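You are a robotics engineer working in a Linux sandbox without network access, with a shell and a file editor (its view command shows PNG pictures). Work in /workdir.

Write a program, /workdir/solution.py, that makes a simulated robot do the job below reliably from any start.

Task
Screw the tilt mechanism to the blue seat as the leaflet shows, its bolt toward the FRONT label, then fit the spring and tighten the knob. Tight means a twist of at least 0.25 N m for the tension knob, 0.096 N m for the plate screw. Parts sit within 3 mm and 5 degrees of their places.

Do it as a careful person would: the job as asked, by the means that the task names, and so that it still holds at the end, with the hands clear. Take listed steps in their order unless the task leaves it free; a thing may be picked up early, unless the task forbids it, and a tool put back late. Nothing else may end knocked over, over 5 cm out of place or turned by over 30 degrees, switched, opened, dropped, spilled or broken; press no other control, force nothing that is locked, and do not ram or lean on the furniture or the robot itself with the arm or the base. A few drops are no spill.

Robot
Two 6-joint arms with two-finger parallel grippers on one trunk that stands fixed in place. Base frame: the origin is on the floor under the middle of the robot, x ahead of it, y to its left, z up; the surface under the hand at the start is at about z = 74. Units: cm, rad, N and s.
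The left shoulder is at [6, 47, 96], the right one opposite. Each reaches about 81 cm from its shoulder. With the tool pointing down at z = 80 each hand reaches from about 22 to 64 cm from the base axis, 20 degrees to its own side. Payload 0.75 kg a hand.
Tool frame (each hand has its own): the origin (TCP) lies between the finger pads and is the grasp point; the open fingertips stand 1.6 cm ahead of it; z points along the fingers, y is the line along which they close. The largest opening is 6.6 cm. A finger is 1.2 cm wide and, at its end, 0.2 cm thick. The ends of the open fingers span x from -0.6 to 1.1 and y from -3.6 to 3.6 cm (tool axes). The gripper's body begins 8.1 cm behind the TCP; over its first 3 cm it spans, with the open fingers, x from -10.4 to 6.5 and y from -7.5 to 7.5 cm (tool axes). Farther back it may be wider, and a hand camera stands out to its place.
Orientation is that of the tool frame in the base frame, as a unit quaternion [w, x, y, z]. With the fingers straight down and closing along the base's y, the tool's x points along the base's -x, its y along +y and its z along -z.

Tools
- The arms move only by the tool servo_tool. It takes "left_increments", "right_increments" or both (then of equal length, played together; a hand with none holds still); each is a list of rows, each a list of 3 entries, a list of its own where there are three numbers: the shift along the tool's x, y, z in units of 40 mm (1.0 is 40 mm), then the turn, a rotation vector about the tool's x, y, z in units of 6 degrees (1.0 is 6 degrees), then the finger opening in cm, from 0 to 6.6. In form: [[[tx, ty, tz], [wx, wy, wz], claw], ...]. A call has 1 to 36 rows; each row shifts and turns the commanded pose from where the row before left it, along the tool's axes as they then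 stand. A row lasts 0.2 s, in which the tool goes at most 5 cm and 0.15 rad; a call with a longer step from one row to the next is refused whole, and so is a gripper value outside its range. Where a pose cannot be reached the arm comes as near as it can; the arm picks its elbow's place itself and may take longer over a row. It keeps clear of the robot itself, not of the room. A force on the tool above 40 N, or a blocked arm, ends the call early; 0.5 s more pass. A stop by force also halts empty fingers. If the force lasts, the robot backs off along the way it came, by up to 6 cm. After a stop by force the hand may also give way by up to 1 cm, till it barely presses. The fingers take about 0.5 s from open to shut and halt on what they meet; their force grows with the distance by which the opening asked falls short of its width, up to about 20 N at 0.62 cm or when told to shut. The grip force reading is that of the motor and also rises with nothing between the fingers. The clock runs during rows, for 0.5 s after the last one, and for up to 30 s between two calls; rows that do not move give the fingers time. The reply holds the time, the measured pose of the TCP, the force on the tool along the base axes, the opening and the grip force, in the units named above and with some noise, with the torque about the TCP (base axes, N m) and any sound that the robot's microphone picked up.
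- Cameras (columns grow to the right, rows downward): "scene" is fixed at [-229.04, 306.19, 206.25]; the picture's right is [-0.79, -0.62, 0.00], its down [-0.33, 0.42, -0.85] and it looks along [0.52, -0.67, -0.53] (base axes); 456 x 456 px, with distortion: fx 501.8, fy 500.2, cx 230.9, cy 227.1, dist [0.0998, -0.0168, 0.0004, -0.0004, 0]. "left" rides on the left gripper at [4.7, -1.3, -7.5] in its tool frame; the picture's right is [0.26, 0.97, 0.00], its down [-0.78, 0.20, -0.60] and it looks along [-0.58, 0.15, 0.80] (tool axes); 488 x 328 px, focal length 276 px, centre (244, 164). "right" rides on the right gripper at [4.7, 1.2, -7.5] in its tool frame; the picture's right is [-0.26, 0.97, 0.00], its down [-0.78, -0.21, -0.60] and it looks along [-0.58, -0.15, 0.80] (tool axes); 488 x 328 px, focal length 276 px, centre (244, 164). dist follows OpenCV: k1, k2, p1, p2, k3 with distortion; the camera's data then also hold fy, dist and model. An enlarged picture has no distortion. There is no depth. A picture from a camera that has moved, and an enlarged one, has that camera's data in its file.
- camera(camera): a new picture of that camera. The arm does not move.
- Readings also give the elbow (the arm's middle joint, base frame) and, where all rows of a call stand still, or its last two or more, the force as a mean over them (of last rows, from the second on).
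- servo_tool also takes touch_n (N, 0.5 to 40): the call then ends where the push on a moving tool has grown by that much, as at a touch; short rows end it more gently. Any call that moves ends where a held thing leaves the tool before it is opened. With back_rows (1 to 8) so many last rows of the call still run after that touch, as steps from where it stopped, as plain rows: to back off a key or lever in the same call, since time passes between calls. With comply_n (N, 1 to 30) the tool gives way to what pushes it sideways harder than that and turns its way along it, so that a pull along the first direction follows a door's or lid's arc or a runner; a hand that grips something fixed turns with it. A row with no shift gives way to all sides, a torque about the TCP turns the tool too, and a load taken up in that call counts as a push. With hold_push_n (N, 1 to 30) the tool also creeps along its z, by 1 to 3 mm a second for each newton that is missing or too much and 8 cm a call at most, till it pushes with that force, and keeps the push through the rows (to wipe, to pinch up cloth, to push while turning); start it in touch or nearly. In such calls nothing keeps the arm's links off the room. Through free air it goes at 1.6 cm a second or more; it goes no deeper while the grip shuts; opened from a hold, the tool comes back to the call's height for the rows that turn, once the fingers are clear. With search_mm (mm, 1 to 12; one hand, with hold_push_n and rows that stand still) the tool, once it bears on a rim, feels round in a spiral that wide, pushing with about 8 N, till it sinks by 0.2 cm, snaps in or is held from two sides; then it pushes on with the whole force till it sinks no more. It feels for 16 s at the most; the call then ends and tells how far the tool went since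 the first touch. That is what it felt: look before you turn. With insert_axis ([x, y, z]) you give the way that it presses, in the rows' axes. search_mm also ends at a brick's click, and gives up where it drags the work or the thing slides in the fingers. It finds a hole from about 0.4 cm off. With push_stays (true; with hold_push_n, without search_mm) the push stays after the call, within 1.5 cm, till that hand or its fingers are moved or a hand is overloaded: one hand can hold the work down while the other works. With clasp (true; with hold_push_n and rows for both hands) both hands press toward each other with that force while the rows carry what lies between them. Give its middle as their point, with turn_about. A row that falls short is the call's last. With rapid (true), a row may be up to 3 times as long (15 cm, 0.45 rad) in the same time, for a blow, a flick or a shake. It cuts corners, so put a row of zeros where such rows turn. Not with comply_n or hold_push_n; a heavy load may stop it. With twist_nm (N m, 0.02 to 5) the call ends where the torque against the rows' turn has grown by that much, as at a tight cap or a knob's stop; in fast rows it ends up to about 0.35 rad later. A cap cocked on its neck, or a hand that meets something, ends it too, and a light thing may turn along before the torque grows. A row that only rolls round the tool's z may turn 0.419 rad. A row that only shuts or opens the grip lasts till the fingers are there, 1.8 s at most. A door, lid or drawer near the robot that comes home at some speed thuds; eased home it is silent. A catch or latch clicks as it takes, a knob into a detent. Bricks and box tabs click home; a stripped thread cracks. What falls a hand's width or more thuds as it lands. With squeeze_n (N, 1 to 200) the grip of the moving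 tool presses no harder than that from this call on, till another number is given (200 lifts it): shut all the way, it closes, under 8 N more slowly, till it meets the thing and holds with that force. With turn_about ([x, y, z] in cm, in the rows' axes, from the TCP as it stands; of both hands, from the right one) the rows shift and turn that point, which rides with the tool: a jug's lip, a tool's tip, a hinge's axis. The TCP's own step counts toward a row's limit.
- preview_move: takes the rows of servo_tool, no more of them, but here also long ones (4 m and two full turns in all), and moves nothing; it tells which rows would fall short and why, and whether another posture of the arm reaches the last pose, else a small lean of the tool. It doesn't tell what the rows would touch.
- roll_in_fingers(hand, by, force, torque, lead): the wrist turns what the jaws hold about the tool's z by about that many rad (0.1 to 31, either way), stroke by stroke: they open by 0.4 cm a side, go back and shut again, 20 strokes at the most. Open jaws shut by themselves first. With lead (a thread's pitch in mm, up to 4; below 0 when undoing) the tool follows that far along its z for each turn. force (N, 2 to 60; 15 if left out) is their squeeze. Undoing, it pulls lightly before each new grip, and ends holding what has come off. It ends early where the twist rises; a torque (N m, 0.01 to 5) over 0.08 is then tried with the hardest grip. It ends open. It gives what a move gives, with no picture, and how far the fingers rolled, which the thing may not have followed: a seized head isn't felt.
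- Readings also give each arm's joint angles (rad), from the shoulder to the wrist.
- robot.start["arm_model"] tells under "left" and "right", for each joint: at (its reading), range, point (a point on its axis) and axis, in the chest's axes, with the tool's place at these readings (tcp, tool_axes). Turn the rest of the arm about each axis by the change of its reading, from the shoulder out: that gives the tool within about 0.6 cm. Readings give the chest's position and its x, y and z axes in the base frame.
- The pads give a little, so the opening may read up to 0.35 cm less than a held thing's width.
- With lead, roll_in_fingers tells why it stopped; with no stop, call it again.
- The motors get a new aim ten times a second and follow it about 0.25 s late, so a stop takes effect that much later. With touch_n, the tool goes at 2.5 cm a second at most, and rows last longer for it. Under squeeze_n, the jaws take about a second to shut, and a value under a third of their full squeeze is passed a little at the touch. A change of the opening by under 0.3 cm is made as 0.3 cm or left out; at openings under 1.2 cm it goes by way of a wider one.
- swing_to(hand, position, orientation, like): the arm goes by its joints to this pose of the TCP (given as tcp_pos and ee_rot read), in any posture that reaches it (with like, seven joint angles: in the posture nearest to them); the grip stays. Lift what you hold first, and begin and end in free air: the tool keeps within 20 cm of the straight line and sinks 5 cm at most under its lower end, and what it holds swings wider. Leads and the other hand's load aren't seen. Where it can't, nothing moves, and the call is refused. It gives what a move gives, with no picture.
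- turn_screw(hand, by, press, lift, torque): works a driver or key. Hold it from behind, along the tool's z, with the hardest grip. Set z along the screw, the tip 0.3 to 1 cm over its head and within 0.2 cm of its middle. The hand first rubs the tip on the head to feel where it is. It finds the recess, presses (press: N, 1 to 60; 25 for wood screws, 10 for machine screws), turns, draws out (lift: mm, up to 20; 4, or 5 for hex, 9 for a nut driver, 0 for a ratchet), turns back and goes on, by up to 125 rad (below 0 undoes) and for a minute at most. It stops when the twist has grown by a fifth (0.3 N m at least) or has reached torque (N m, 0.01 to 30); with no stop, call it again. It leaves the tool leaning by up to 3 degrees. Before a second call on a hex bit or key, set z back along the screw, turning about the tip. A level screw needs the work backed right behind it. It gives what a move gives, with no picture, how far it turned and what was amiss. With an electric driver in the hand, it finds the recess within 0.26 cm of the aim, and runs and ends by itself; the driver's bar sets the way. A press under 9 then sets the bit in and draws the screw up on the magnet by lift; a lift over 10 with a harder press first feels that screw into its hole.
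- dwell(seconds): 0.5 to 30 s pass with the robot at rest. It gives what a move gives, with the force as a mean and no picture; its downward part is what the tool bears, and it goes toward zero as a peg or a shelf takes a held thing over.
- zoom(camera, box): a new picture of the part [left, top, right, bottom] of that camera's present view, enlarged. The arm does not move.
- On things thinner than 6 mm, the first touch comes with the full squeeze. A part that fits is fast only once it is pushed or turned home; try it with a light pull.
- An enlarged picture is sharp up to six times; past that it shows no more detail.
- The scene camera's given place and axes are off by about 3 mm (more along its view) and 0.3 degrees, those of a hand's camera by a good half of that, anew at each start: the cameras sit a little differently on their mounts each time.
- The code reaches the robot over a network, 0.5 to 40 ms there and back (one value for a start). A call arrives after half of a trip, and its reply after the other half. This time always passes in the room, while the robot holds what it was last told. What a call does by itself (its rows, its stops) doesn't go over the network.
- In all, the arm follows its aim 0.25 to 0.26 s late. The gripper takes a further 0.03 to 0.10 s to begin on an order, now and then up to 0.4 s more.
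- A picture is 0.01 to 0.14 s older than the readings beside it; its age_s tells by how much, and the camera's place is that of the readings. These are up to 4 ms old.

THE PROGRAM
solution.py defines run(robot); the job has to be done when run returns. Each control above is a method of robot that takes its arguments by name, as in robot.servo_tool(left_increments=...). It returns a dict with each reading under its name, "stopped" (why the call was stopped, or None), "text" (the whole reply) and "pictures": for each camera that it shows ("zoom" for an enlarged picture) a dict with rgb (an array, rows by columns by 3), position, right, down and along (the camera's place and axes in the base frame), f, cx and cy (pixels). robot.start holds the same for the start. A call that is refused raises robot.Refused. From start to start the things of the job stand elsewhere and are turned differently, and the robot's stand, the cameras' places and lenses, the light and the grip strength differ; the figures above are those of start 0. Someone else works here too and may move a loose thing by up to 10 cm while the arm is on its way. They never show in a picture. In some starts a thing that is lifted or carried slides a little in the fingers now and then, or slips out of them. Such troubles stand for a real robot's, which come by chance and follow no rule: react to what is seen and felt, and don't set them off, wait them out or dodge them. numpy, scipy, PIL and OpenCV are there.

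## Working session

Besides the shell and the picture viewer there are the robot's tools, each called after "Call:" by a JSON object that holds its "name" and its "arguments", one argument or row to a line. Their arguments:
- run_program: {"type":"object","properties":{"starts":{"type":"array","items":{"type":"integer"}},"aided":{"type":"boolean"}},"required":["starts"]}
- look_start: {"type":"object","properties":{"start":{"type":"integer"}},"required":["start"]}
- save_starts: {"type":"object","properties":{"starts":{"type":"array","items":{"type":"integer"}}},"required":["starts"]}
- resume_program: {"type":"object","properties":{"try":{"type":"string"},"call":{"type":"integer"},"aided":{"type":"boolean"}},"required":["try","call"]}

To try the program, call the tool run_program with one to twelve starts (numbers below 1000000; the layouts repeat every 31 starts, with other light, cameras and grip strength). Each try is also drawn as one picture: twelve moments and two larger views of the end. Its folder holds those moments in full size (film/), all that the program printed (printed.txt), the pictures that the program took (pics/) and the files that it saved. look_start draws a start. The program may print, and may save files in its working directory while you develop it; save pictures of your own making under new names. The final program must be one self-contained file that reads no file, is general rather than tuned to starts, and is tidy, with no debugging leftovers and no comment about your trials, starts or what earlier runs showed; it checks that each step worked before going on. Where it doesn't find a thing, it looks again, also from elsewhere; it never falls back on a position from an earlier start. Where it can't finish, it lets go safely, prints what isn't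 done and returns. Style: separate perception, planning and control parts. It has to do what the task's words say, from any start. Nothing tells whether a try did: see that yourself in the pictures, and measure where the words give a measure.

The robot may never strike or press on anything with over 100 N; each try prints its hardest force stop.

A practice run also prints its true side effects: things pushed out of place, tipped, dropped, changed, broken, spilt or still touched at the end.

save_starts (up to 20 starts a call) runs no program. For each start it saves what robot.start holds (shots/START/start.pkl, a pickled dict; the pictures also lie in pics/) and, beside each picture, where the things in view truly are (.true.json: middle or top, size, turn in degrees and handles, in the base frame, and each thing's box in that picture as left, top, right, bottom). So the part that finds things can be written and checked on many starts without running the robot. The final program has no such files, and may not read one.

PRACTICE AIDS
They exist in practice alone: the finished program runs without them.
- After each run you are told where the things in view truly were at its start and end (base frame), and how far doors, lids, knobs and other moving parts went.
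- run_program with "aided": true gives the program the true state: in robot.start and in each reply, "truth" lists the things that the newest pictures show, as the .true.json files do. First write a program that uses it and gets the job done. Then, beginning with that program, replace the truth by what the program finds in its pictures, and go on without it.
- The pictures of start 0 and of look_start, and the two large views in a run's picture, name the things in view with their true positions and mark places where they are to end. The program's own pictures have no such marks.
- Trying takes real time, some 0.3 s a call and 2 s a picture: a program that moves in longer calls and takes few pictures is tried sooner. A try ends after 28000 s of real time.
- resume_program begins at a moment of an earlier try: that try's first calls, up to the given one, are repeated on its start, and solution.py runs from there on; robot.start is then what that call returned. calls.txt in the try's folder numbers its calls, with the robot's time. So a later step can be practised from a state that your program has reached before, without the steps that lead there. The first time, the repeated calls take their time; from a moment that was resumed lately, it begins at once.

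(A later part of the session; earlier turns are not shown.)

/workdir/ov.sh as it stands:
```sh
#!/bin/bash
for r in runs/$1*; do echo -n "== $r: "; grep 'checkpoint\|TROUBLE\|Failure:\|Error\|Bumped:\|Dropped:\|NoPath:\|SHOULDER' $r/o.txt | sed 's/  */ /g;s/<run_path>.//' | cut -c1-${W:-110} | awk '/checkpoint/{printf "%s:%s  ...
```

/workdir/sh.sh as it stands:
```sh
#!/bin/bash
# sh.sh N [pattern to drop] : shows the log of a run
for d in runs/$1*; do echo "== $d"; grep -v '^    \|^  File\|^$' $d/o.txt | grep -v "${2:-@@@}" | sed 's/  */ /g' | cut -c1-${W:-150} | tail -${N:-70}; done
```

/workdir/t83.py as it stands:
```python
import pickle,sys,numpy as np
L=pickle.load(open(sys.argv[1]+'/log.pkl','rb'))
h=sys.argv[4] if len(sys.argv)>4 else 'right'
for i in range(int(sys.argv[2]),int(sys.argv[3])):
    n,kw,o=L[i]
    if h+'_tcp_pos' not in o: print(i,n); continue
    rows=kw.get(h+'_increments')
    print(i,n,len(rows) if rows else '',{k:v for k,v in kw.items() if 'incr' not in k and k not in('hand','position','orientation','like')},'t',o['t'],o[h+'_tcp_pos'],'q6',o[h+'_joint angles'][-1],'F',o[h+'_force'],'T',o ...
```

```bash
cd /workdir && ./ov.sh 107; N=400 W=190 ./sh.sh 107_start143
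```

```text
== runs/107_start133: cal:103 mech:228 right:281 screws:543 driver:860 spring:922 knob:982 tight:1141 
== runs/107_start134: cal:97 mech:200 right:229 screws:442 driver:772 spring:831 knob:887 tight:1046 
== runs/107_start135: cal:103 mech:159 right:188 screws:392 driver:691 spring:750 knob:803 tight:934 
== runs/107_start136: cal:107 mech:241 right:271 screws:497 driver:771 spring:831 knob:883 tight:1041 
== runs/107_start137: cal:97 mech:232 right:258 screws:457 driver:755 spring:821 knob:876 tight:1034 
== runs/107_start138: cal:113 mech:168 right:192 screws:406 driver:707 spring:765 knob:818 tight:972 
== runs/107_start139: cal:114 mech:217 right:274 screws:519 driver:885 spring:944 knob:995 tight:1173 
== runs/107_start140: cal:99 mech:210 right:234 screws:434 driver:749 spring:807 knob:860 tight:1017 
== runs/107_start141: cal:109 mech:280 right:304 screws:521 driver:822 spring:882 knob:940 tight:1096 
== runs/107_start142: cal:102 mech:208 right:230 screws:473 driver:773 spring:834 knob:890 tight:1049 
== runs/107_start143: cal:102 mech:949 right:968 
   Bumped: left hand: stopped in row 11 (left hand): the arm was blocked; the commanded pose is now the measured  
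   #1612 TROUBLE [54.162 12.721 86.569] 
   #2095 TROUBLE [46.136 -4.136 84.901] 
   Failure: the screw that fell was not found 
   Failure: the screw that fell was not found 
== runs/107_start144: cal:102 mech:202 right:226 screws:438 driver:760 spring:817 knob:874 tight:1019 
== runs/107_start143
#775 shove F 0.6 step 0.25 went 0.050 moved 0.00 [-0.07 -0.08 -0.22]
#776 shove F 0.9 step 0.25 went 0.005 moved 0.00 [-0.08 -0.09 -0.18]
#777 shove F 1.3 step 0.25 went 0.006 moved 0.00 [-0.06 -0.07 -0.18]
#778 shove F 1.6 step 0.25 went -0.004 moved 0.00 [-0.07 -0.08 -0.17]
#779 shove F 2.0 step 0.25 went 0.009 moved 0.00 [-0.07 -0.08 -0.15]
#780 shove F 2.3 step 0.25 went 0.052 moved 0.02 [-0.11 -0.13 -0.14]
#781 shove F 2.3 step 0.07 went 0.022 moved 0.05 [-0.1 -0.13 -0.11]
#782 shove F 2.4 step 0.07 went 0.020 moved 0.06 [-0.11 -0.14 -0.1 ]
#783 shove F 2.5 step 0.07 went 0.022 moved 0.09 [-0.11 -0.14 -0.07]
#785 pushed right [ 0.601 0.227 -0.766] [-0.774 0.633 0. ] 0.09 of 0.10 [-0.055 0.045 0. 0. 0. -0.004]
#806 measure [0.202 0.064 0. ] (array([0.168, 0.073, 0. ]), 0.0075)
#806 MISS 0.27711210659702823
#806 plan [ 0.06 -0.181 -0.097] [0. 0. 0. 0. 0.02 0. 0.1 0. 0. 0. 0. 0. 0. 0. 0.08 0. 0. ] 6 []
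#806 plan [ 0.06 -0.181 -0.097] [0. 0. 0. 0. 0. 0.18 0. 0. 0. 0.06 0. 0. 0. 0. 0. 0. 0. ] 5 []
#806 plan [ 0.06 -0.181 -0.097] [0. 0. 0. 0. 0.11 0. 0. 0. 0. 0.13 0. 0. 0. 0. 0. 0. 0.1 ] 16 [('right', np.float64(2.7), 0.0)]
#818 shove F 0.3 step 0.25 went 0.068 moved 0.00 [-0.02 -0.03 -0.16]
#819 shove F 0.2 step 0.25 went 0.282 moved 0.00 [-0.02 -0.02 -0.19]
#820 shove F 0.2 step 0.25 went 0.257 moved 0.00 [-0.03 -0.03 -0.2 ]
#821 shove F 0.5 step 0.25 went 0.009 moved 0.00 [-0.01 -0.02 -0.16]
#822 shove F 0.8 step 0.25 went 0.047 moved 0.00 [-0.05 -0.06 -0.21]
#823 shove F 1.2 step 0.25 went 0.007 moved 0.00 [-0.05 -0.07 -0.19]
#824 shove F 1.5 step 0.25 went 0.011 moved 0.00 [-0.06 -0.07 -0.18]
#825 shove F 1.9 step 0.25 went 0.011 moved 0.00 [-0.06 -0.07 -0.17]
#826 shove F 2.2 step 0.25 went -0.003 moved -0.01 [-0.06 -0.07 -0.12]
#827 shove F 2.3 step 0.09 went 0.014 moved 0.00 [-0.06 -0.07 -0.11]
#828 shove F 2.4 step 0.08 went -0.002 moved -0.00 [-0.05 -0.06 -0.1 ]
#829 shove F 2.6 step 0.08 went -0.001 moved -0.00 [-0.05 -0.06 -0.1 ]
#830 shove F 2.7 step 0.08 went -0.003 moved -0.01 [-0.04 -0.05 -0.09]
#831 shove F 2.8 step 0.09 went 0.015 moved 0.01 [-0.05 -0.06 -0.08]
#832 shove F 2.9 step 0.08 went -0.003 moved 0.01 [-0.05 -0.06 -0.07]
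#833 shove F 3.0 step 0.08 went 0.005 moved 0.01 [-0.04 -0.05 -0.05]
#834 shove F 3.1 step 0.08 went 0.010 moved 0.02 [-0.04 -0.05 -0.04]
#835 shove F 3.2 step 0.07 went 0.020 moved 0.04 [-0.04 -0.06 -0.03]
#836 shove F 3.3 step 0.07 went -0.004 moved 0.04 [-0.04 -0.05 -0.01]
#837 shove F 3.2 step 0.07 went 0.107 moved 0.14 [-0.07 -0.09 0.06]
#839 pushed right [ 0.601 0.228 -0.766] [-0.775 0.632 0. ] 0.14 of 0.12 [-0.092 0.075 0. 0. 0. -0.007]
#861 measure [0.185 0.133 0. ] (array([0.155, 0.128, 0. ]), 0.0066)
#861 MISS 0.2864333694560257
#861 plan [ 0.116 -0.172 -0.085] [0. 0. 0. 0. 0. 0. 0.09 0. 0. 0.04 0. 0. 0. 0. 0.11 0. 0. ] 6 []
#861 plan [ 0.116 -0.172 -0.085] [0. 0. 0. 0. 0. 0.16 0. 0. 0. 0.1 0. 0. 0. 0. 0.02 0. 0. ] 5 []
#861 plan [ 0.116 -0.172 -0.085] [0. 0. 0. 0. 0.12 0. 0. 0. 0. 0.17 0. 0. 0. 0. 0. 0. 0.07] 9 [('left', np.float64(0.4), 0.0)]
#870 shove F -0.0 step 0.25 went 0.270 moved 0.00 [-0.14 -0.01 -0.21]
#871 shove F 0.6 step 0.25 went 0.003 moved 0.00 [-0.07 -0.01 -0.22]
#872 shove F 1.2 step 0.25 went 0.013 moved 0.00 [-0.04 -0. -0.21]
#873 shove F 1.5 step 0.25 went 0.092 moved 0.00 [ 0.02 0. -0.14]
#874 shove F 2.1 step 0.25 went 0.033 moved 0.09 [ 0.05 0. -0.15]
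#875 shove F 2.3 step 0.07 went -0.005 moved 0.08 [ 0.06 0.01 -0.15]
#876 shove F 2.4 step 0.07 went 0.007 moved 0.09 [ 0.05 0.01 -0.15]
#877 shove F 2.5 step 0.07 went 0.038 moved 0.12 [ 0.05 0.01 -0.14]
#878 shove F 2.6 step 0.07 went 0.015 moved 0.14 [ 0.06 0.01 -0.14]
#879 shove F 2.8 step 0.07 went 0.016 moved 0.16 [ 0.06 0.01 -0.13]
#881 pushed left [ 0.428 -0.193 -0.883] [ 0.1 -0.995 0. ] 0.16 of 0.17 [ 0.015 -0.15 0. 0. 0. -0.003]
#897 measure [ 0.286 -0.056 0. ] (array([ 0.238, -0.029, 0. ]), -0.0003)
#897 MISS 0.24332190898995978
#897 plan [-0.051 -0.234 0.004] [0. 0. 0. 0. 0.21 0. 0. 0. 0. 0. 0. 0. 0.03 0. 0. 0. 0.03] 4 [('left', np.float64(3.7), 6.6)]
#912 shove F -0.4 step 0.25 went 0.385 moved 0.00 [ 0.02 -0.17 -0.28]
#913 shove F 0.1 step 0.25 went 0.078 moved 0.00 [ 0. -0.02 -0.02]
#914 shove F 0.8 step 0.25 went 0.001 moved 0.00 [-0.01 0.08 0. ]
#915 shove F 1.4 step 0.25 went 0.015 moved 0.00 [-0.01 0.09 0.01]
#916 shove F 2.0 step 0.25 went 0.005 moved -0.02 [-0.01 0.11 0.02]
#917 shove F 2.4 step 0.16 went 0.027 moved 0.01 [-0.01 0.11 0.06]
#918 shove F 2.8 step 0.14 went 0.006 moved 0.01 [-0.01 0.11 0.09]
#919 shove F 3.1 step 0.14 went -0.001 moved 0.01 [-0.01 0.11 0.1 ]
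#920 shove F 3.5 step 0.14 went 0.005 moved 0.02 [-0.01 0.1 0.09]
#921 shove F 3.7 step 0.14 went 0.038 moved 0.06 [-0.01 0.1 0.11]
#922 shove F 3.9 step 0.11 went 0.041 moved 0.10 [-0.01 0.06 0.16]
#923 shove F 4.1 step 0.08 went -0.005 moved 0.09 [-0. 0.04 0.18]
#924 shove F 4.4 step 0.08 went 0.002 moved 0.09 [-0. 0.02 0.17]
#925 shove F 4.5 step 0.08 went 0.014 moved 0.11 [-0. 0.01 0.18]
#926 shove F 4.6 step 0.07 went 0.041 moved 0.15 [-0. 0.02 0.19]
#927 shove F 4.7 step 0.07 went 0.027 moved 0.17 [ 0. -0. 0.21]
#928 shove F 4.9 step 0.07 went -0.002 moved 0.17 [ 0. -0.01 0.24]
#929 shove F 5.1 step 0.07 went 0.012 moved 0.18 [ 0. -0.04 0.24]
#931 pushed left [ 0.057 -0.613 -0.788] [-0.996 -0.093 0. ] 0.18 of 0.21 [-0.183 -0.017 0. 0. 0. 0.001]
#948 measure [ 0.054 -0.057 0. ] (array([ 0.025, -0.046, 0. ]), -0.0013)
#948 MISS 0.06725631489616982
#949 checkpoint mech call 949 t 1022.9 cpu 95
#968 checkpoint right call 968 t 1048.5 cpu 102
#968 [99. 0.7 0.1 1.3 2.3 99. 2.7 0.2] 3 [1, 2, 0, 3]
#971 sight 3 [0. 0. 0.] [ 0.03 -0.045 0. ]
#974 head 0.96 [0.04 0.02 0. ]
#974 bring right 3 [ 0.251 0.065 -0.966] [ 0.194 0.171 -0.966]
#985 gap 0.95 [-0.027 0.037 -0.052] (15, 0) [ 0.251 0.065 -0.966]
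#989 travel True [array([ 44., -37., 81.]), array([51., -7., 86.]), array([51., -7., 86.])]
#993 sight 3 [ 0.03 -0.045 0. ] [-0.015 0.045 0. ]
#999 sink 3 0.0 0 [-0.049 -0.034 -0.741]
#1008 head 0.82 [0.02 0.02 0. ]
#1008 stands 3 [51.566 -6.848 81.1 ]
#1010 bring left 1 [ 0.398 -0.47 -0.788] [ 0.542 -0.292 -0.788]
#1026 gap 0.95 [ 0.013 -0.022 -0.079] (38, 0) [ 0.398 -0.47 -0.788]
#1030 travel True [array([51., -6., 82.]), array([58., 2., 90.]), array([61., 7., 88.]), array([64., 16., 85.])]
#1031 STEPFAIL Traceback (most recent call last):
<run_path>.Bumped: left hand: stopped in row 11 (left hand): the arm was blocked; the commanded pose is now the measured one
#1036 [99. 0.7 0.1 1.3 2.3 99. 2.7 0.2] 3 [1, 2, 0, 3]
#1043 likely 0.68 [51.326 -4.322 79.8 ]
#1053 fallen ['0/79.8:0.57', '0/80.1:0.42', '79/79.8:0.40', '79/80.1:0.44', '180/79.8:0.55', '180/80.1:0.59']
#1053 examine screw [51.326 -4.322 79.8 ] 0.58 (array([51.383, -4.036, 80.08 ]), array([ 0., 0., -1.]))
#1053 lay out left [48.272 -0.925 79.8 ] 220 1.2311416583135661 [ 0.612 -0.354 -0.707] [-0.019 -0.422 -0.906]
#1065 gap 0.95 [ 0.084 -0.01 0.182] None [ 0.612 -0.354 -0.707]
#1069 travel True [array([49., -3., 84.]), array([50., 1., 85.]), array([49., 1., 84.]), array([48., -1., 85.])]
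#1093 likely 0.63 [48.092 -1.945 79.8 ]
#1103 fallen ['0/79.8:0.28', '79/79.8:0.63', '180/79.8:0.43']
#1103 examine screw [48.092 -1.945 79.8 ] 0.64 (array([48.263, -0.678, 80.457]), array([0. , 0.982, 0.191]))
#1103 bring left 1 [-0. -0.656 -0.755] [ 0.542 -0.292 -0.788]
#1115 gap 0.95 [ 0.087 0.053 -0.025] (38, 0) [-0. -0.656 -0.755]
#1119 travel True [array([49., 2., 84.]), array([51., 6., 86.]), array([54., 11., 88.]), array([64., 16., 85.])]
#1124 sight 1 [0. 0. 0.] None
#1131 sink 1 0.0 0 [ 0.121 -0.098 0.349]
#1136 sink 1 0.17 34.0 [0.078 0.007 0.074]
#1141 sink 1 0.17 94.0 [0.161 0.002 0.335]
#1146 sink 1 0.17 154.0 [ 0.182 -0.1 0.356]
#1151 sink 1 0.17 214.0 [ 0.108 -0.042 0.349]
#1158 sink 1 0.17 274.0 [ 0.162 -0.078 0.337]
#1165 sink 1 0.17 334.0 [ 0.17 -0.024 0.337]
#1170 sink 1 0.33 66.0 [ 0.134 -0.134 0.335]
#1175 sink 1 0.33 126.0 [ 0.144 -0.09 0.367]
#1180 sink 1 0.33 186.0 [ 0.178 -0.111 0.338]
#1187 sink 1 0.33 246.0 [0.191 0.061 0.315]
#1194 sink 1 0.33 306.0 [ 0.116 -0.019 0.29 ]
#1199 sink 1 0.33 366.0 [ 0.182 -0.039 0.249]
#1202 travel True [array([64., 16., 86.]), array([60., 10., 90.]), array([49., -0., 90.]), array([45., -3., 86.])]
#1225 likely 0.63 [46.101 -3.779 79.8 ]
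#1234 fallen ['0/79.8:0.31', '79/79.8:0.58', '180/79.8:0.44']
#1234 examine screw [46.101 -3.779 79.8 ] 0.6 (array([46.659, -4.577, 80.457]), array([ 0.644, -0.741, 0.191]))
#1234 bring right 2 [-0.298 0.343 -0.891] [ 0.458 0.641 -0.616]
#1244 gap 0.95 [ 0.018 -0.092 -0.287] (52, 0) [-0.298 0.343 -0.891]
#1248 travel True [array([48., -6., 84.]), array([50., -3., 85.]), array([52., 7., 86.]), array([49., 13., 85.])]
#1253 sight 2 [0. 0. 0.] None
#1261 sink 2 0.0 0 [0.017 0.227 0.005]
#1267 sink 2 0.17 34.0 [0.14 0.248 0.021]
#1277 sink 2 0.17 94.0 [ 0.076 0.235 -0.013]
#1287 sink 2 0.17 154.0 [0.06 0.22 0.004]
#1295 sink 2 0.17 214.0 [0.138 0.219 0.001]
#1301 sink 2 0.17 274.0 [ 0.151 0.266 -0.001]
#1313 sink 2 0.17 334.0 [ 0.047 0.235 -0.012]
#1319 sink 2 0.33 66.0 [0.077 0.229 0.001]
#1325 sink 2 0.33 126.0 [0.145 0.187 0.015]
#1330 sink 2 0.33 186.0 [0.016 0.094 0.066]
#1336 sink 2 0.33 246.0 [ 0.118 0.217 -0.008]
#1342 sink 2 0.33 306.0 [0.111 0.235 0.003]
#1348 sink 2 0.33 366.0 [ 0.102 0.269 -0.013]
#1351 travel True [array([49., 14., 85.]), array([44., 9., 86.])]
#1370 likely 0.77 [44.486 9.644 79.8 ]
#1380 fallen ['0/79.8:0.73', '79/79.8:0.37', '180/79.8:0.48']
#1380 examine screw [44.486 9.644 79.8 ] 0.71 (array([44.514, 9.644, 81.8 ]), array([0., 0., 1.]))
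#1380 bring left 2 [ 0. 0. -1.] [ 0. 0. -1.]
#1392 gap 0.95 [0.005 0.079 0.022] (0, 0) [ 0. 0. -1.]
#1396 travel True [array([44., 10., 86.]), array([50., 14., 86.])]
#1399 sight 2 [0. 0. 0.] None
#1405 sink 2 0.0 0 [ 0.188 -0.102 -0.004]
#1411 sink 2 0.17 34.0 [ 0.243 -0.139 -0.04 ]
#1417 sink 2 0.17 94.0 [ 0.199 -0.109 -0.048]
#1423 sink 2 0.17 154.0 [ 0.236 -0.092 -0.145]
#1431 sink 2 0.17 214.0 [ 0.124 -0.079 -0.217]
#1437 sink 2 0.17 274.0 [ 0.135 -0.058 -0.333]
#1443 sink 2 0.17 334.0 [ 0.134 -0.056 -0.41 ]
#1452 head 0.25 [ 0.24 -0.4 0. ]
#1456 head 0.17 [ 0.46 -0.1 0. ]
#1459 head 0.18 [ 0.42 -0.32 0. ]
#1459 stands 2 None
#1463 head 0.25 [ 0.26 -0.46 0. ]
#1469 head 0.29 [0.1 0.22 0. ]
#1472 head 0.24 [ 0.28 -0.34 0. ]
#1480 likely 0.58 [49.668 13.94 79.8 ]
#1490 fallen ['0/80.1:0.24', '79/80.1:0.50', '180/80.1:0.34']
#1490 examine screw [49.668 13.94 79.8 ] 0.5 (array([50.31 , 13.391, 80.737]), array([ 0.814, -0.549, 0.191]))
#1490 lay out left [53.896 13.94 80.08 ] 180 0.1415919671967109 [ 0.115 -0.078 -0.99 ] [-0.086 -0.109 -0.99 ]
#1502 gap 0.0 [ 0.578 -0.176 0.529] None [ 0.115 -0.078 -0.99 ]
#1511 head 0.25 [-0.06 -0.18 0. ]
#1515 head 0.20 [-0.5 -0.48 0. ]
#1519 head 0.16 [-0.42 -0.5 0. ]
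#1527 likely 0.61 [49.276 13.56 79.8 ]
#1538 fallen ['0/79.8:0.25', '0/80.1:0.23', '79/79.8:0.60', '79/80.1:0.48', '180/79.8:0.35', '180/80.1:0.35']
#1538 examine screw [49.276 13.56 79.8 ] 0.59 (array([49.994, 12.891, 80.457]), array([ 0.718, -0.669, 0.191]))
#1538 lay out left [53.676 13.56 80.08 ] 180 1.1247928531913969 [-0.102 0.095 -0.99 ] [ 0.086 0.109 -0.99 ]
#1553 gap 0.95 [ 0.046 0.075 -0.112] None [-0.102 0.095 -0.99 ]
#1557 travel True [array([50., 13., 85.]), array([53., 13., 85.])]
#1579 likely 0.59 [53.976 14.14 79.8 ]
#1588 fallen ['0/80.1:0.31', '79/80.1:0.54', '180/80.1:0.38']
#1588 examine screw [53.976 14.14 79.8 ] 0.57 (array([53.256, 12.841, 80.737]), array([-0.549, -0.814, 0.191]))
#1588 bring left 1 [ 0.218 0.324 -0.921] [ 0.495 -0.665 -0.559]
#1603 gap 0.95 [-0.023 -0.091 -0.014] (56, 0) [ 0.218 0.324 -0.921]
#1607 travel True [array([52., 11., 85.]), array([49., 4., 94.]), array([59., 25., 86.]), array([64., 16., 85.])]
#1612 TROUBLE [54.162 12.721 86.569]
#1621 likely 0.61 [50.902 9.901 79.8 ]
#1630 fallen ['0/79.8:0.32', '0/80.1:0.23', '79/79.8:0.56', '79/80.1:0.50', '180/79.8:0.42', '180/80.1:0.39']
#1630 examine screw [50.902 9.901 79.8 ] 0.58 (array([49.977, 9.473, 80.457]), array([-0.897, -0.399, 0.191]))
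#1630 bring left 1 [ 0.599 0.267 -0.755] [ 0.542 -0.292 -0.788]
#1644 gap 0.95 [ 0.042 -0.108 0.019] (38, 0) [ 0.599 0.267 -0.755]
#1648 travel True [array([47., 8., 84.]), array([52., 10., 86.]), array([54., 11., 86.]), array([64., 16., 85.])]
#1653 sight 1 [0. 0. 0.] None
#1659 sink 1 0.0 0 [ 0.208 -0.029 -0.155]
#1665 sink 1 0.17 34.0 [ 0.078 -0.053 -0.233]
#1671 sink 1 0.17 94.0 [ 0.092 -0.031 -0.312]
#1677 sink 1 0.17 154.0 [ 0.056 -0.017 -0.372]
#1686 head 0.32 [-0.18 0.26 0. ]
#1689 head 0.38 [ 0.06 -0.08 0. ]
#1692 head 0.34 [0.06 0.18 0. ]
#1692 stands 1 None
#1697 head 0.34 [-0.2 0.06 0. ]
#1703 head 0.35 [-0.14 0. 0. ]
#1706 head 0.31 [-0.16 0.04 0. ]
#1715 likely 0.69 [63.882 15.942 79.8 ]
#1725 fallen ['0/79.8:0.37', '0/80.1:0.36', '79/79.8:0.63', '79/80.1:0.64', '180/79.8:0.33', '180/80.1:0.31']
#1725 examine screw [63.882 15.942 79.8 ] 0.69 (array([64.821, 15.375, 80.737]), array([ 0.91 , -0.368, 0.191]))
#1725 lay out left [46.567 3.212 79.8 ] 180 0.6390972904881564 [ 0.464 -0.187 -0.866] [-0.314 -0.389 -0.866]
#1745 gap 0.95 [ 0.051 -0.153 0.028] None [ 0.464 -0.187 -0.866]
#1749 travel True [array([63., 16., 85.]), array([60., 9., 89.]), array([56., 5., 89.]), array([46., 3., 85.])]
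#1773 likely 0.65 [46.547 3.232 79.8 ]
#1782 fallen ['0/79.8:0.26', '79/79.8:0.63', '180/79.8:0.43']
#1782 examine screw [46.547 3.232 79.8 ] 0.63 (array([45.934, 2.543, 80.457]), array([-0.669, -0.718, 0.191]))
#1782 bring right 3 [ 0.42 0.45 -0.788] [ 0.629 0.185 -0.755]
#1789 gap 0.99 [ 0.098 -0.002 0.072] (41, 180) [ 0.42 0.45 -0.788]
#1793 travel True [array([44., 1., 84.]), array([45., -3., 85.]), array([51., -7., 85.])]
#1802 sink 3 0.0 0 [0.085 0.125 0.149]
#1807 sink 3 0.17 34.0 [0.143 0.036 0.16 ]
#1812 sink 3 0.17 94.0 [0.08 0.083 0.146]
#1817 sink 3 0.17 154.0 [0.063 0.055 0.146]
#1826 sink 3 0.17 214.0 [0.013 0.072 0.129]
#1831 sink 3 0.17 274.0 [0.084 0.05 0.123]
#1836 sink 3 0.17 334.0 [-0.013 0.087 0.1 ]
#1843 sink 3 0.33 66.0 [0.054 0.076 0.084]
#1848 sink 3 0.33 126.0 [0.058 0.053 0.072]
#1854 sink 3 0.33 186.0 [ 0.225 0.155 -0.022]
#1862 sink 3 0.33 246.0 [ 0.134 0.143 -0.118]
#1868 sink 3 0.33 306.0 [ 0.15 0.095 -0.17 ]
#1876 sink 3 0.33 366.0 [ 0.019 0.124 -0.216]
#1879 travel True [array([51., -7., 85.]), array([45., -4., 86.])]
#1898 likely 0.71 [45.341 -3.619 79.8 ]
#1908 fallen ['0/79.8:0.24', '79/79.8:0.58', '180/79.8:0.43']
#1908 examine screw [45.341 -3.619 79.8 ] 0.61 (array([46.251, -3.223, 80.457]), array([0.91 , 0.368, 0.191]))
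#1908 lay out right [45.341 -3.591 79.8 ] 180 3.512295502712047 [-0.052 0.129 -0.99 ] [-0.001 -0.001 -1. ]
#1918 gap 1.9 [ 0.039 -0.014 0.007] None [-0.052 0.129 -0.99 ]
#1922 travel True [array([46., -4., 85.]), array([45., -4., 85.])]
#1942 likely 0.68 [45.361 -3.491 79.8 ]
#1953 fallen ['0/79.8:0.28', '79/79.8:0.64', '180/79.8:0.47']
#1953 examine screw [45.361 -3.491 79.8 ] 0.64 (array([44.745, -4.289, 80.457]), array([-0.644, -0.741, 0.191]))
#1953 bring right 3 [ 0.338 0.389 -0.857] [ 0.713 0.21 -0.669]
#1960 gap 0.99 [-0.086 0.137 0.106] (48, 180) [ 0.338 0.389 -0.857]
#1964 travel True [array([43., -6., 85.]), array([45., -8., 85.]), array([51., -7., 85.])]
#1971 sink 3 0.0 0 [-0.004 0.068 0.068]
#1976 sink 3 0.17 34.0 [0.054 0.03 0.084]
#1981 sink 3 0.17 94.0 [0.028 0.017 0.071]
#1986 sink 3 0.17 154.0 [-0.027 0.005 0.059]
#1995 sink 3 0.17 214.0 [-0.013 -0.015 0.062]
#2000 sink 3 0.17 274.0 [-0.004 0.027 0.086]
#2006 sink 3 0.17 334.0 [0.102 0.062 0.044]
#2011 sink 3 0.33 66.0 [0.022 0.017 0.062]
#2019 sink 3 0.33 126.0 [0.112 0.096 0.014]
#2025 sink 3 0.33 186.0 [ 0.103 0.079 -0.002]
#2031 sink 3 0.33 246.0 [ 0.146 0.044 -0.05 ]
#2039 sink 3 0.33 306.0 [ 0.112 0.019 -0.096]
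#2045 sink 3 0.33 366.0 [ 0.09 0.049 -0.157]
#2048 travel True [array([51., -7., 85.]), array([45., -4., 86.])]
#2067 likely 0.73 [45.621 -3.619 79.8 ]
#2076 fallen ['0/79.8:0.29', '79/79.8:0.58', '180/79.8:0.45']
#2076 examine screw [45.621 -3.619 79.8 ] 0.62 (array([46.603, -3.077, 80.457]), array([0.897, 0.399, 0.191]))
#2076 lay out right [45.706 -3.476 79.8 ] 180 3.664609256820046 [-0.057 0.127 -0.99 ] [-0.001 -0.001 -1. ]
#2088 gap 1.94 [ 0.046 -0.023 -0.001] None [-0.057 0.127 -0.99 ]
#2095 TROUBLE [46.136 -4.136 84.901]
#2102 likely 0.6 [47.596 -3.716 79.8 ]
#2111 fallen ['0/79.8:0.34', '79/79.8:0.37', '180/79.8:0.55']
#2111 examine screw [47.596 -3.716 79.8 ] 0.52 (array([47.653, -3.43 , 79.8 ]), array([ 0., 0., -1.]))
#2111 lay out left [47.653 -3.43 79.8 ] 220 0.5590882904092855 [ 0.25 -0.433 -0.866] [-0.042 -0.641 -0.766]
#2126 gap 0.0 [ 0.073 -0.039 0.079] None [ 0.25 -0.433 -0.866]
#2140 likely 0.52 [48.953 -4.77 79.8 ]
#2149 fallen ['0/79.8:0.31', '79/79.8:0.35', '180/79.8:0.43']
#2149 examine screw [48.953 -4.77 79.8 ] 0.44 (array([49.039, -5.056, 79.8 ]), array([ 0., 0., -1.]))
#2155 likely 0.64 [50.673 -3.57 79.8 ]
#2164 fallen ['0/79.8:0.17', '79/79.8:0.29', '180/79.8:0.26']
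#2164 examine screw [50.673 -3.57 79.8 ] 0.28 (array([50.14 , -5.46 , 80.457]), array([ 0.867, -0.461, 0.191]))
#2170 likely 0.51 [55.033 -8.33 79.8 ]
#2180 fallen ['0/79.8:0.11', '0/80.1:0.14', '79/79.8:0.21', '79/80.1:0.17', '180/79.8:0.21', '180/80.1:0.15']
#2180 examine screw [55.033 -8.33 79.8 ] 0.21 (array([55.519, -7.587, 79.8 ]), array([ 0., 0., -1.]))
#2180 likely 0.48 [50.193 -2.45 79.8 ]
#2190 fallen ['0/79.8:0.15', '79/79.8:0.27', '180/79.8:0.18']
#2190 examine screw [50.193 -2.45 79.8 ] 0.28 (array([49.728, -3.173, 80.457]), array([-0.694, -0.694, 0.191]))
#2190 likely 0.46 [41.313 -4.53 79.8 ]
#2199 fallen ['0/79.8:0.09', '79/79.8:0.16', '180/79.8:0.12']
#2199 examine screw [41.313 -4.53 79.8 ] 0.17 (array([42.098, -2.881, 80.457]), array([-0.187, 0.964, 0.191]))
#2199 likely 0.45 [54.953 -6.93 79.8 ]
#2208 fallen ['0/79.8:0.15', '0/80.1:0.13', '79/79.8:0.25', '79/80.1:0.19', '180/79.8:0.21', '180/80.1:0.16']
#2208 examine screw [54.953 -6.93 79.8 ] 0.28 (array([52.343, -5.444, 80.457]), array([-0.982, 0. , 0.191]))
#2262 likely 0.61 [56.093 -0.27 83.8 ]
#2274 fallen ['0/80.1:0.08', '0/83.8:0.15', '79/80.1:0.19', '79/83.8:0.26', '180/80.1:0.08', '180/83.8:0.23']
#2274 examine screw [56.093 -0.27 83.8 ] 0.29 (array([56.482, 0.592, 84.457]), array([0.103, 0.976, 0.191]))
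#2285 likely 0.48 [51.133 -5.63 79.8 ]
#2295 fallen ['0/79.8:0.12', '0/80.1:0.13', '79/79.8:0.25', '79/80.1:0.23', '180/79.8:0.22', '180/80.1:0.20']
#2295 examine screw [51.133 -5.63 79.8 ] 0.26 (array([50.42 , -5.597, 80.457]), array([ 0.287, -0.939, 0.191]))
#2295 likely 0.47 [58.733 1.01 83.8 ]
#2304 fallen ['0/83.8:0.23', '79/83.8:0.26', '180/83.8:0.20']
#2304 examine screw [58.733 1.01 83.8 ] 0.25 (array([58.177, 1.659, 84.457]), array([-0.956, 0.221, 0.191]))
#2304 likely 0.46 [55.773 8.85 83.8 ]
#2314 fallen ['0/80.1:0.10', '0/83.8:0.13', '79/80.1:0.14', '79/83.8:0.39', '180/80.1:0.13', '180/83.8:0.16']
#2314 examine screw [55.773 8.85 83.8 ] 0.39 (array([56.259, 9.268, 84.457]), array([-0. , -0.982, 0.191]))
#2314 likely 0.45 [53.613 1.41 79.8 ]
#2325 fallen ['0/79.8:0.09', '0/80.1:0.09', '79/79.8:0.27', '79/80.1:0.20', '180/79.8:0.16', '180/80.1:0.13']
#2325 examine screw [53.613 1.41 79.8 ] 0.29 (array([53.793, 3.738, 80.457]), array([-0.221, 0.956, 0.191]))
#2381 likely 0.62 [51.813 -4.523 79.8 ]
#2391 fallen ['0/79.8:0.19', '0/80.1:0.18', '79/79.8:0.28', '79/80.1:0.24', '180/79.8:0.30', '180/80.1:0.23']
#2391 examine screw [51.813 -4.523 79.8 ] 0.31 (array([51.499, -4.009, 79.8 ]), array([ 0., 0., -1.]))
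#2391 likely 0.55 [56.187 1.743 79.8 ]
#2401 fallen ['0/80.1:0.16', '0/83.8:0.08', '79/80.1:0.19', '79/83.8:0.18', '180/80.1:0.12', '180/83.8:0.15']
#2401 examine screw [56.187 1.743 79.8 ] 0.2 (array([56.262, 2.198, 80.737]), array([-0.154, 0.97 , 0.191]))
#2446 likely 0.53 [58.613 7.557 83.8 ]
#2457 fallen ['0/83.8:0.22', '79/83.8:0.32', '180/83.8:0.18']
#2457 examine screw [58.613 7.557 83.8 ] 0.33 (array([58.1 , 7.218, 84.457]), array([ 0.287, -0.939, 0.191]))
#2494 likely 0.47 [54.987 -9.91 79.8 ]
#2503 fallen ['0/79.8:0.15', '79/79.8:0.21', '180/79.8:0.15']
#2503 examine screw [54.987 -9.91 79.8 ] 0.22 (array([ 55.998, -10.252, 80.457]), array([ 0.897, -0.399, 0.191]))
#2503 likely 0.47 [33.307 -7.11 74. ]
#2513 fallen ['0/74.0:0.07', '79/74.0:0.13', '180/74.0:0.09']
#2513 examine screw [33.307 -7.11 74. ] 0.13 (array([34.424, -7.287, 74.657]), array([-0.254, -0.948, 0.191]))
#2513 likely 0.46 [ 46.987 -10.123 79.8 ]
#2523 fallen ['0/79.8:0.13', '79/79.8:0.17', '180/79.8:0.18']
#2523 examine screw [ 46.987 -10.123 79.8 ] 0.18 (array([47.901, -9.209, 79.8 ]), array([ 0., 0., -1.]))
#2523 likely 0.45 [59.92 3.423 83.8 ]
#2534 fallen ['0/80.1:0.12', '0/83.8:0.14', '79/80.1:0.11', '79/83.8:0.17', '180/80.1:0.12', '180/83.8:0.11']
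#2534 examine screw [59.92 3.423 83.8 ] 0.18 (array([59.439, 0.863, 84.457]), array([ 0.204, -0.96 , 0.191]))
#2693 likely 0.49 [50.793 16.55 79.8 ]
#2703 fallen ['0/79.8:0.17', '0/80.1:0.17', '79/79.8:0.30', '79/80.1:0.29', '180/79.8:0.24', '180/80.1:0.25']
#2703 examine screw [50.793 16.55 79.8 ] 0.33 (array([49.552, 16.055, 80.457]), array([-0.784, 0.591, 0.191]))
#2703 likely 0.46 [52.993 0.15 79.8 ]
#2713 fallen ['0/79.8:0.11', '0/80.1:0.08', '79/79.8:0.28', '79/80.1:0.20', '180/79.8:0.17', '180/80.1:0.14']
#2713 examine screw [52.993 0.15 79.8 ] 0.3 (array([53.604, 1.405, 80.457]), array([0.154, 0.97 , 0.191]))
#2713 likely 0.46 [40.233 2.39 79.8 ]
#2723 fallen ['0/79.8:0.10', '79/79.8:0.17', '180/79.8:0.19']
#2723 examine screw [40.233 2.39 79.8 ] 0.19 (array([41.148, 2.904, 79.8 ]), array([ 0., 0., -1.]))
#2723 likely 0.45 [57.113 -1.73 83.8 ]
#2733 fallen ['0/83.8:0.13', '79/83.8:0.21', '180/83.8:0.12']
#2733 examine screw [57.113 -1.73 83.8 ] 0.22 (array([56.235, -1.315, 84.457]), array([-0.221, -0.956, 0.191]))
#2733 STEPFAIL Traceback (most recent call last):
<run_path>.Failure: the screw that fell was not found
#2739 [99. 0.7 0.2 1.4 2.3 99. 2.7 0.2] 3 [1, 2, 0, 3]
#2746 likely 0.62 [50.673 -4.25 79.8 ]
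#2756 fallen ['0/79.8:0.17', '0/80.1:0.15', '79/79.8:0.30', '79/80.1:0.28', '180/79.8:0.18', '180/80.1:0.19']
#2756 examine screw [50.673 -4.25 79.8 ] 0.31 (array([48.456, -4.76 , 80.457]), array([-0.96 , 0.204, 0.191]))
#2756 likely 0.58 [49.233 -4.93 79.8 ]
#2765 fallen ['0/79.8:0.38', '0/80.1:0.32', '79/79.8:0.37', '79/80.1:0.34', '180/79.8:0.47', '180/80.1:0.45']
#2765 examine screw [49.233 -4.93 79.8 ] 0.45 (array([49.005, -5.102, 79.8 ]), array([ 0., 0., -1.]))
#2778 likely 0.49 [41.553 -4.93 79.8 ]
#2788 fallen ['0/79.8:0.11', '79/79.8:0.14', '180/79.8:0.13']
#2788 examine screw [41.553 -4.93 79.8 ] 0.14 (array([41.442, -4.868, 80.457]), array([-0.254, 0.948, 0.191]))
#2788 likely 0.47 [39.633 -3.61 74. ]
#2800 fallen ['0/74.0:0.05', '0/79.8:0.03', '79/74.0:0.05', '79/79.8:0.04', '180/74.0:0.05', '180/79.8:0.03']
#2800 examine screw [39.633 -3.61 74. ] 0.04 (array([40.948, -3.353, 74. ]), array([ 0., 0., -1.]))
#2800 likely 0.46 [38.673 0.71 74. ]
#2813 fallen ['0/74.0:0.03', '0/79.8:0.03', '79/74.0:0.04', '79/79.8:0.05', '180/74.0:0.04', '180/79.8:0.03']
#2813 examine screw [38.673 0.71 74. ] 0.05 (array([40.294, 3.009, 80.457]), array([0.221, 0.956, 0.191]))
#2813 likely 0.46 [51.913 -3.85 79.8 ]
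#2825 fallen ['0/79.8:0.19', '0/80.1:0.17', '79/79.8:0.28', '79/80.1:0.23', '180/79.8:0.23', '180/80.1:0.22']
#2825 examine screw [51.913 -3.85 79.8 ] 0.29 (array([49.762, -3.144, 80.457]), array([-0.694, -0.694, 0.191]))
#2842 likely 0.53 [55.933 -0.11 83.8 ]
#2852 fallen ['0/80.1:0.06', '0/83.8:0.16', '79/80.1:0.15', '79/83.8:0.24', '180/80.1:0.04', '180/83.8:0.19']
#2852 examine screw [55.933 -0.11 83.8 ] 0.24 (array([56.231, 0.523, 84.457]), array([-0.103, 0.976, 0.191]))
#2903 likely 0.48 [50.253 -2.59 79.8 ]
#2913 fallen ['0/79.8:0.10', '79/79.8:0.28', '180/79.8:0.21']
#2913 examine screw [50.253 -2.59 79.8 ] 0.29 (array([49.741, -3.063, 80.457]), array([-0.741, -0.644, 0.191]))
#2913 likely 0.47 [55.533 -7.63 79.8 ]
#2923 fallen ['0/79.8:0.16', '0/80.1:0.15', '79/79.8:0.23', '79/80.1:0.19', '180/79.8:0.21', '180/80.1:0.16']
#2923 examine screw [55.533 -7.63 79.8 ] 0.23 (array([55.091, -7.911, 80.457]), array([-0.928, 0.32 , 0.191]))
#2923 likely 0.47 [54.333 -9.63 79.8 ]
#2934 fallen ['0/79.8:0.12', '79/79.8:0.19', '180/79.8:0.22']
#2934 examine screw [54.333 -9.63 79.8 ] 0.22 (array([55.705, -8.259, 79.8 ]), array([ 0., 0., -1.]))
#2934 likely 0.46 [58.653 1.09 83.8 ]
#2945 fallen ['0/83.8:0.21', '79/83.8:0.23', '180/83.8:0.21']
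#2945 examine screw [58.653 1.09 83.8 ] 0.23 (array([59.716, 1.401, 84.457]), array([0.948, 0.254, 0.191]))
#2996 likely 0.54 [56.213 3.263 83.8 ]
#3006 fallen ['0/80.1:0.19', '0/83.8:0.13', '79/80.1:0.18', '79/83.8:0.29', '180/80.1:0.16', '180/83.8:0.19']
#3006 examine screw [56.213 3.263 83.8 ] 0.31 (array([56.744, 2.598, 84.457]), array([0.187, 0.964, 0.191]))
#3083 likely 0.5 [56.267 1.103 83.8 ]
#3093 fallen ['0/80.1:0.16', '0/83.8:0.14', '79/80.1:0.18', '79/83.8:0.33', '180/80.1:0.14', '180/83.8:0.20']
#3093 examine screw [56.267 1.103 83.8 ] 0.36 (array([56.626, -1.346, 84.457]), array([ 0.187, -0.964, 0.191]))
#3093 likely 0.46 [58.133 11.37 79.8 ]
#3103 fallen ['0/80.1:0.13', '79/80.1:0.20', '180/80.1:0.16']
#3103 examine screw [58.133 11.37 79.8 ] 0.2 (array([57.957, 12.384, 80.737]), array([-0.32 , 0.928, 0.191]))
#3103 likely 0.46 [44.587 -8.923 79.8 ]
#3112 fallen ['0/79.8:0.11', '79/79.8:0.16', '180/79.8:0.14']
#3112 examine screw [44.587 -8.923 79.8 ] 0.16 (array([44.44 , -8.625, 80.457]), array([-0.718, 0.669, 0.191]))
#3112 likely 0.46 [35.173 0.863 74. ]
#3122 fallen ['0/74.0:0.07', '79/74.0:0.15', '180/74.0:0.11']
#3122 examine screw [35.173 0.863 74. ] 0.16 (array([34.667, 2.134, 74.657]), array([-0.221, 0.956, 0.191]))
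#3217 likely 0.54 [57.313 -1.89 83.8 ]
#3227 fallen ['0/83.8:0.09', '79/83.8:0.23', '180/83.8:0.17']
#3227 examine screw [57.313 -1.89 83.8 ] 0.23 (array([56.376, 0.662, 84.457]), array([0.034, 0.981, 0.191]))
#3254 likely 0.5 [55.353 2.39 83.8 ]
#3265 fallen ['0/80.1:0.10', '0/83.8:0.15', '79/80.1:0.24', '79/83.8:0.27', '180/80.1:0.15', '180/83.8:0.17']
#3265 examine screw [55.353 2.39 83.8 ] 0.28 (array([56.831, 3.975, 84.457]), array([0.221, 0.956, 0.191]))
#3265 likely 0.46 [57.793 9.67 83.8 ]
#3274 fallen ['0/80.1:0.19', '0/83.8:0.24', '79/80.1:0.32', '79/83.8:0.26', '180/80.1:0.25', '180/83.8:0.17']
#3274 examine screw [57.793 9.67 83.8 ] 0.32 (array([58.622, 10.823, 80.737]), array([0. , 0.982, 0.191]))
#3274 likely 0.45 [58.053 7.717 83.8 ]
#3285 fallen ['0/83.8:0.22', '79/83.8:0.24', '180/83.8:0.18']
#3285 examine screw [58.053 7.717 83.8 ] 0.25 (array([57.587, 7.522, 84.457]), array([-0.981, 0.034, 0.191]))
#3285 likely 0.45 [ 48.633 -10.57 79.8 ]
#3296 fallen ['0/79.8:0.11', '79/79.8:0.16', '180/79.8:0.15']
#3296 examine screw [ 48.633 -10.57 79.8 ] 0.17 (array([ 47.138, -10.307, 80.457]), array([-0.981, 0.034, 0.191]))
#3296 STEPFAIL Traceback (most recent call last):
<run_path>.Failure: the screw that fell was not found
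#3301 real 3123 s, 3302 calls
```

```bash
cd /workdir && python t83.py runs/107_start143 1008 1036 left; ls runs/107_start143; wc -l src/*
```

```text
1008 zoom
1009 swing_to  {} t 1097.7 [31.45, 49.18, 112.02] q6 -0.098 F [0.1, 0.0, 0.6] T [-0.03, -0.01, 0.01] gap 6.6 0.0  []
1010 swing_to  {} t 1099.0 [31.45, 49.18, 112.02] q6 -0.098 F [0.7, 0.3, -0.4] T [0.01, 0.03, -0.04] gap 6.6 0.1  []
1011 servo_tool 3 {} t 1100.7 [31.44, 49.18, 112.02] q6 -0.098 F [-0.5, 0.0, 0.1] T [0.04, -0.04, -0.01] gap 2.41 0.2  []
1012 swing_to  {} t 1102.0 [48.18, 36.78, 107.12] q6 -0.072 F [-3.1, 0.4, -2.2] T [0.02, 0.09, -0.04] gap 2.41 0.0  []
1013 swing_to  {} t 1103.2 [55.91, 15.72, 97.82] q6 -0.051 F [-4.0, 3.7, -1.9] T [0.07, 0.08, 0.03] gap 2.41 0.0  []
1014 swing_to  {} t 1104.4 [50.22, -6.74, 85.33] q6 -0.021 F [-3.8, 5.3, 1.2] T [0.06, 0.03, 0.02] gap 2.41 0.1  []
1015 swing_to  {} t 1105.2 [50.35, -7.4, 85.85] q6 -0.037 F [0.5, -1.3, 1.3] T [0.11, 0.02, 0.04] gap 2.41 0.0  []
1016 swing_to  {} t 1106.0 [51.05, -6.1, 82.69] q6 -0.023 F [1.7, -0.4, 1.1] T [0.05, 0.08, 0.0] gap 2.41 0.0  []
1017 swing_to  {} t 1106.8 [49.93, -7.25, 83.88] q6 -0.033 F [3.3, -2.9, -1.9] T [0.09, -0.03, 0.04] gap 2.41 0.0  []
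1018 swing_to  {} t 1107.6 [50.95, -6.24, 82.57] q6 -0.023 F [1.3, -1.2, 0.6] T [0.01, 0.1, 0.01] gap 2.41 0.0  []
1019 swing_to  {} t 1108.4 [49.91, -7.25, 83.67] q6 -0.035 F [0.4, 0.7, -1.5] T [-0.02, -0.09, 0.02] gap 2.41 0.1  []
1020 swing_to  {} t 1109.2 [50.95, -6.25, 82.56] q6 -0.016 F [1.9, -1.6, 1.9] T [0.06, 0.11, 0.01] gap 2.41 0.0  []
1021 swing_to  {} t 1110.0 [49.95, -7.2, 83.78] q6 -0.042 F [-0.5, -0.4, -1.4] T [-0.04, -0.04, 0.0] gap 2.41 0.2  []
1022 swing_to  {} t 1110.8 [50.83, -6.27, 82.55] q6 -0.021 F [1.0, -1.0, 2.0] T [0.06, 0.1, -0.02] gap 2.41 0.0  []
1023 swing_to  {} t 1111.5 [49.91, -7.28, 83.72] q6 -0.035 F [0.6, 0.1, -2.8] T [-0.04, -0.1, 0.02] gap 2.41 0.1  []
1024 swing_to  {} t 1112.3 [50.93, -6.21, 82.58] q6 -0.028 F [1.3, -0.9, 1.5] T [0.01, 0.06, 0.0] gap 2.41 0.0  []
1025 swing_to  {} t 1113.1 [50.96, -6.19, 81.76] q6 -0.028 F [1.1, -0.4, 1.8] T [0.09, 0.08, 0.01] gap 2.41 0.2  []
1026 servo_tool 3 {} t 1114.5 [50.9, -6.26, 81.68] q6 -0.028 F [0.0, -0.6, 6.9] T [0.11, 0.09, -0.04] gap 0.95 32.9  []
1027 swing_to  {} t 1115.2 [50.81, -6.24, 81.7] q6 -0.028 F [2.1, -3.0, -9.2] T [-0.05, -0.08, 0.0] gap 0.95 33.0  []
1028 swing_to  {} t 1116.0 [50.8, -6.23, 81.7] q6 -0.028 F [7.1, -9.4, -9.7] T [-0.1, -0.1, -0.01] gap 0.95 33.2  []
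1029 swing_to  {} t 1116.7 [50.7, -6.17, 81.73] q6 -0.028 F [6.9, -7.8, -9.9] T [-0.11, -0.05, 0.0] gap 0.95 33.1  []
1030 swing_to  {} t 1117.5 [50.42, -5.9, 81.74] q6 -0.028 F [9.1, -11.6, -10.9] T [-0.1, -0.15, 0.0] gap 0.95 33.4  []
1031 servo_tool 12 {} t 1120.7 [50.74, -3.42, 81.79] q6 -0.021 F [-1.8, 5.0, -0.4] T [0.11, 0.1, 0.04] gap 0.95 33.3 stopped in row 11 (left hand): the arm was blocked; the commanded pose is now the measured one []
1032 servo_tool 2 {} t 1121.7 [50.74, -3.44, 81.79] q6 -0.021 F [-3.8, 6.6, -5.3] T [-0.04, -0.03, 0.07] gap 0.95 32.3  []
1033 servo_tool 3 {} t 1123.2 [50.21, -4.49, 82.27] q6 -0.023 F [1.7, -2.1, -1.4] T [0.01, 0.03, 0.02] gap 6.6 0.0  []
1034 servo_tool 7 {} t 1125.2 [47.59, -2.96, 88.78] q6 -0.023 F [4.3, -6.0, -0.4] T [0.05, 0.05, 0.03] gap 6.6 0.0  []
1035 swing_to  {} t 1126.5 [50.61, 28.38, 103.39] q6 -0.061 F [3.4, -1.9, 0.1] T [-0.1, -0.08, -0.02] gap 6.6 0.1  []
cal.ck
calls.txt
film
film.png
log.pkl
mech.ck
o.txt
pics
printed.txt
right.ck
solution.py
   250 src/10_geometry.py
   391 src/20_vision.py
   177 src/25_parts.py
   282 src/30_perception.py
   334 src/40_planning.py
   344 src/50_control.py
   229 src/60_task.py
   139 src/61_salvage.py
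   209 src/62_mechanism.py
   183 src/63_screws.py
   358 src/64_driver.py
   220 src/65_bolt.py
    32 src/70_main.py
  3148 total
```

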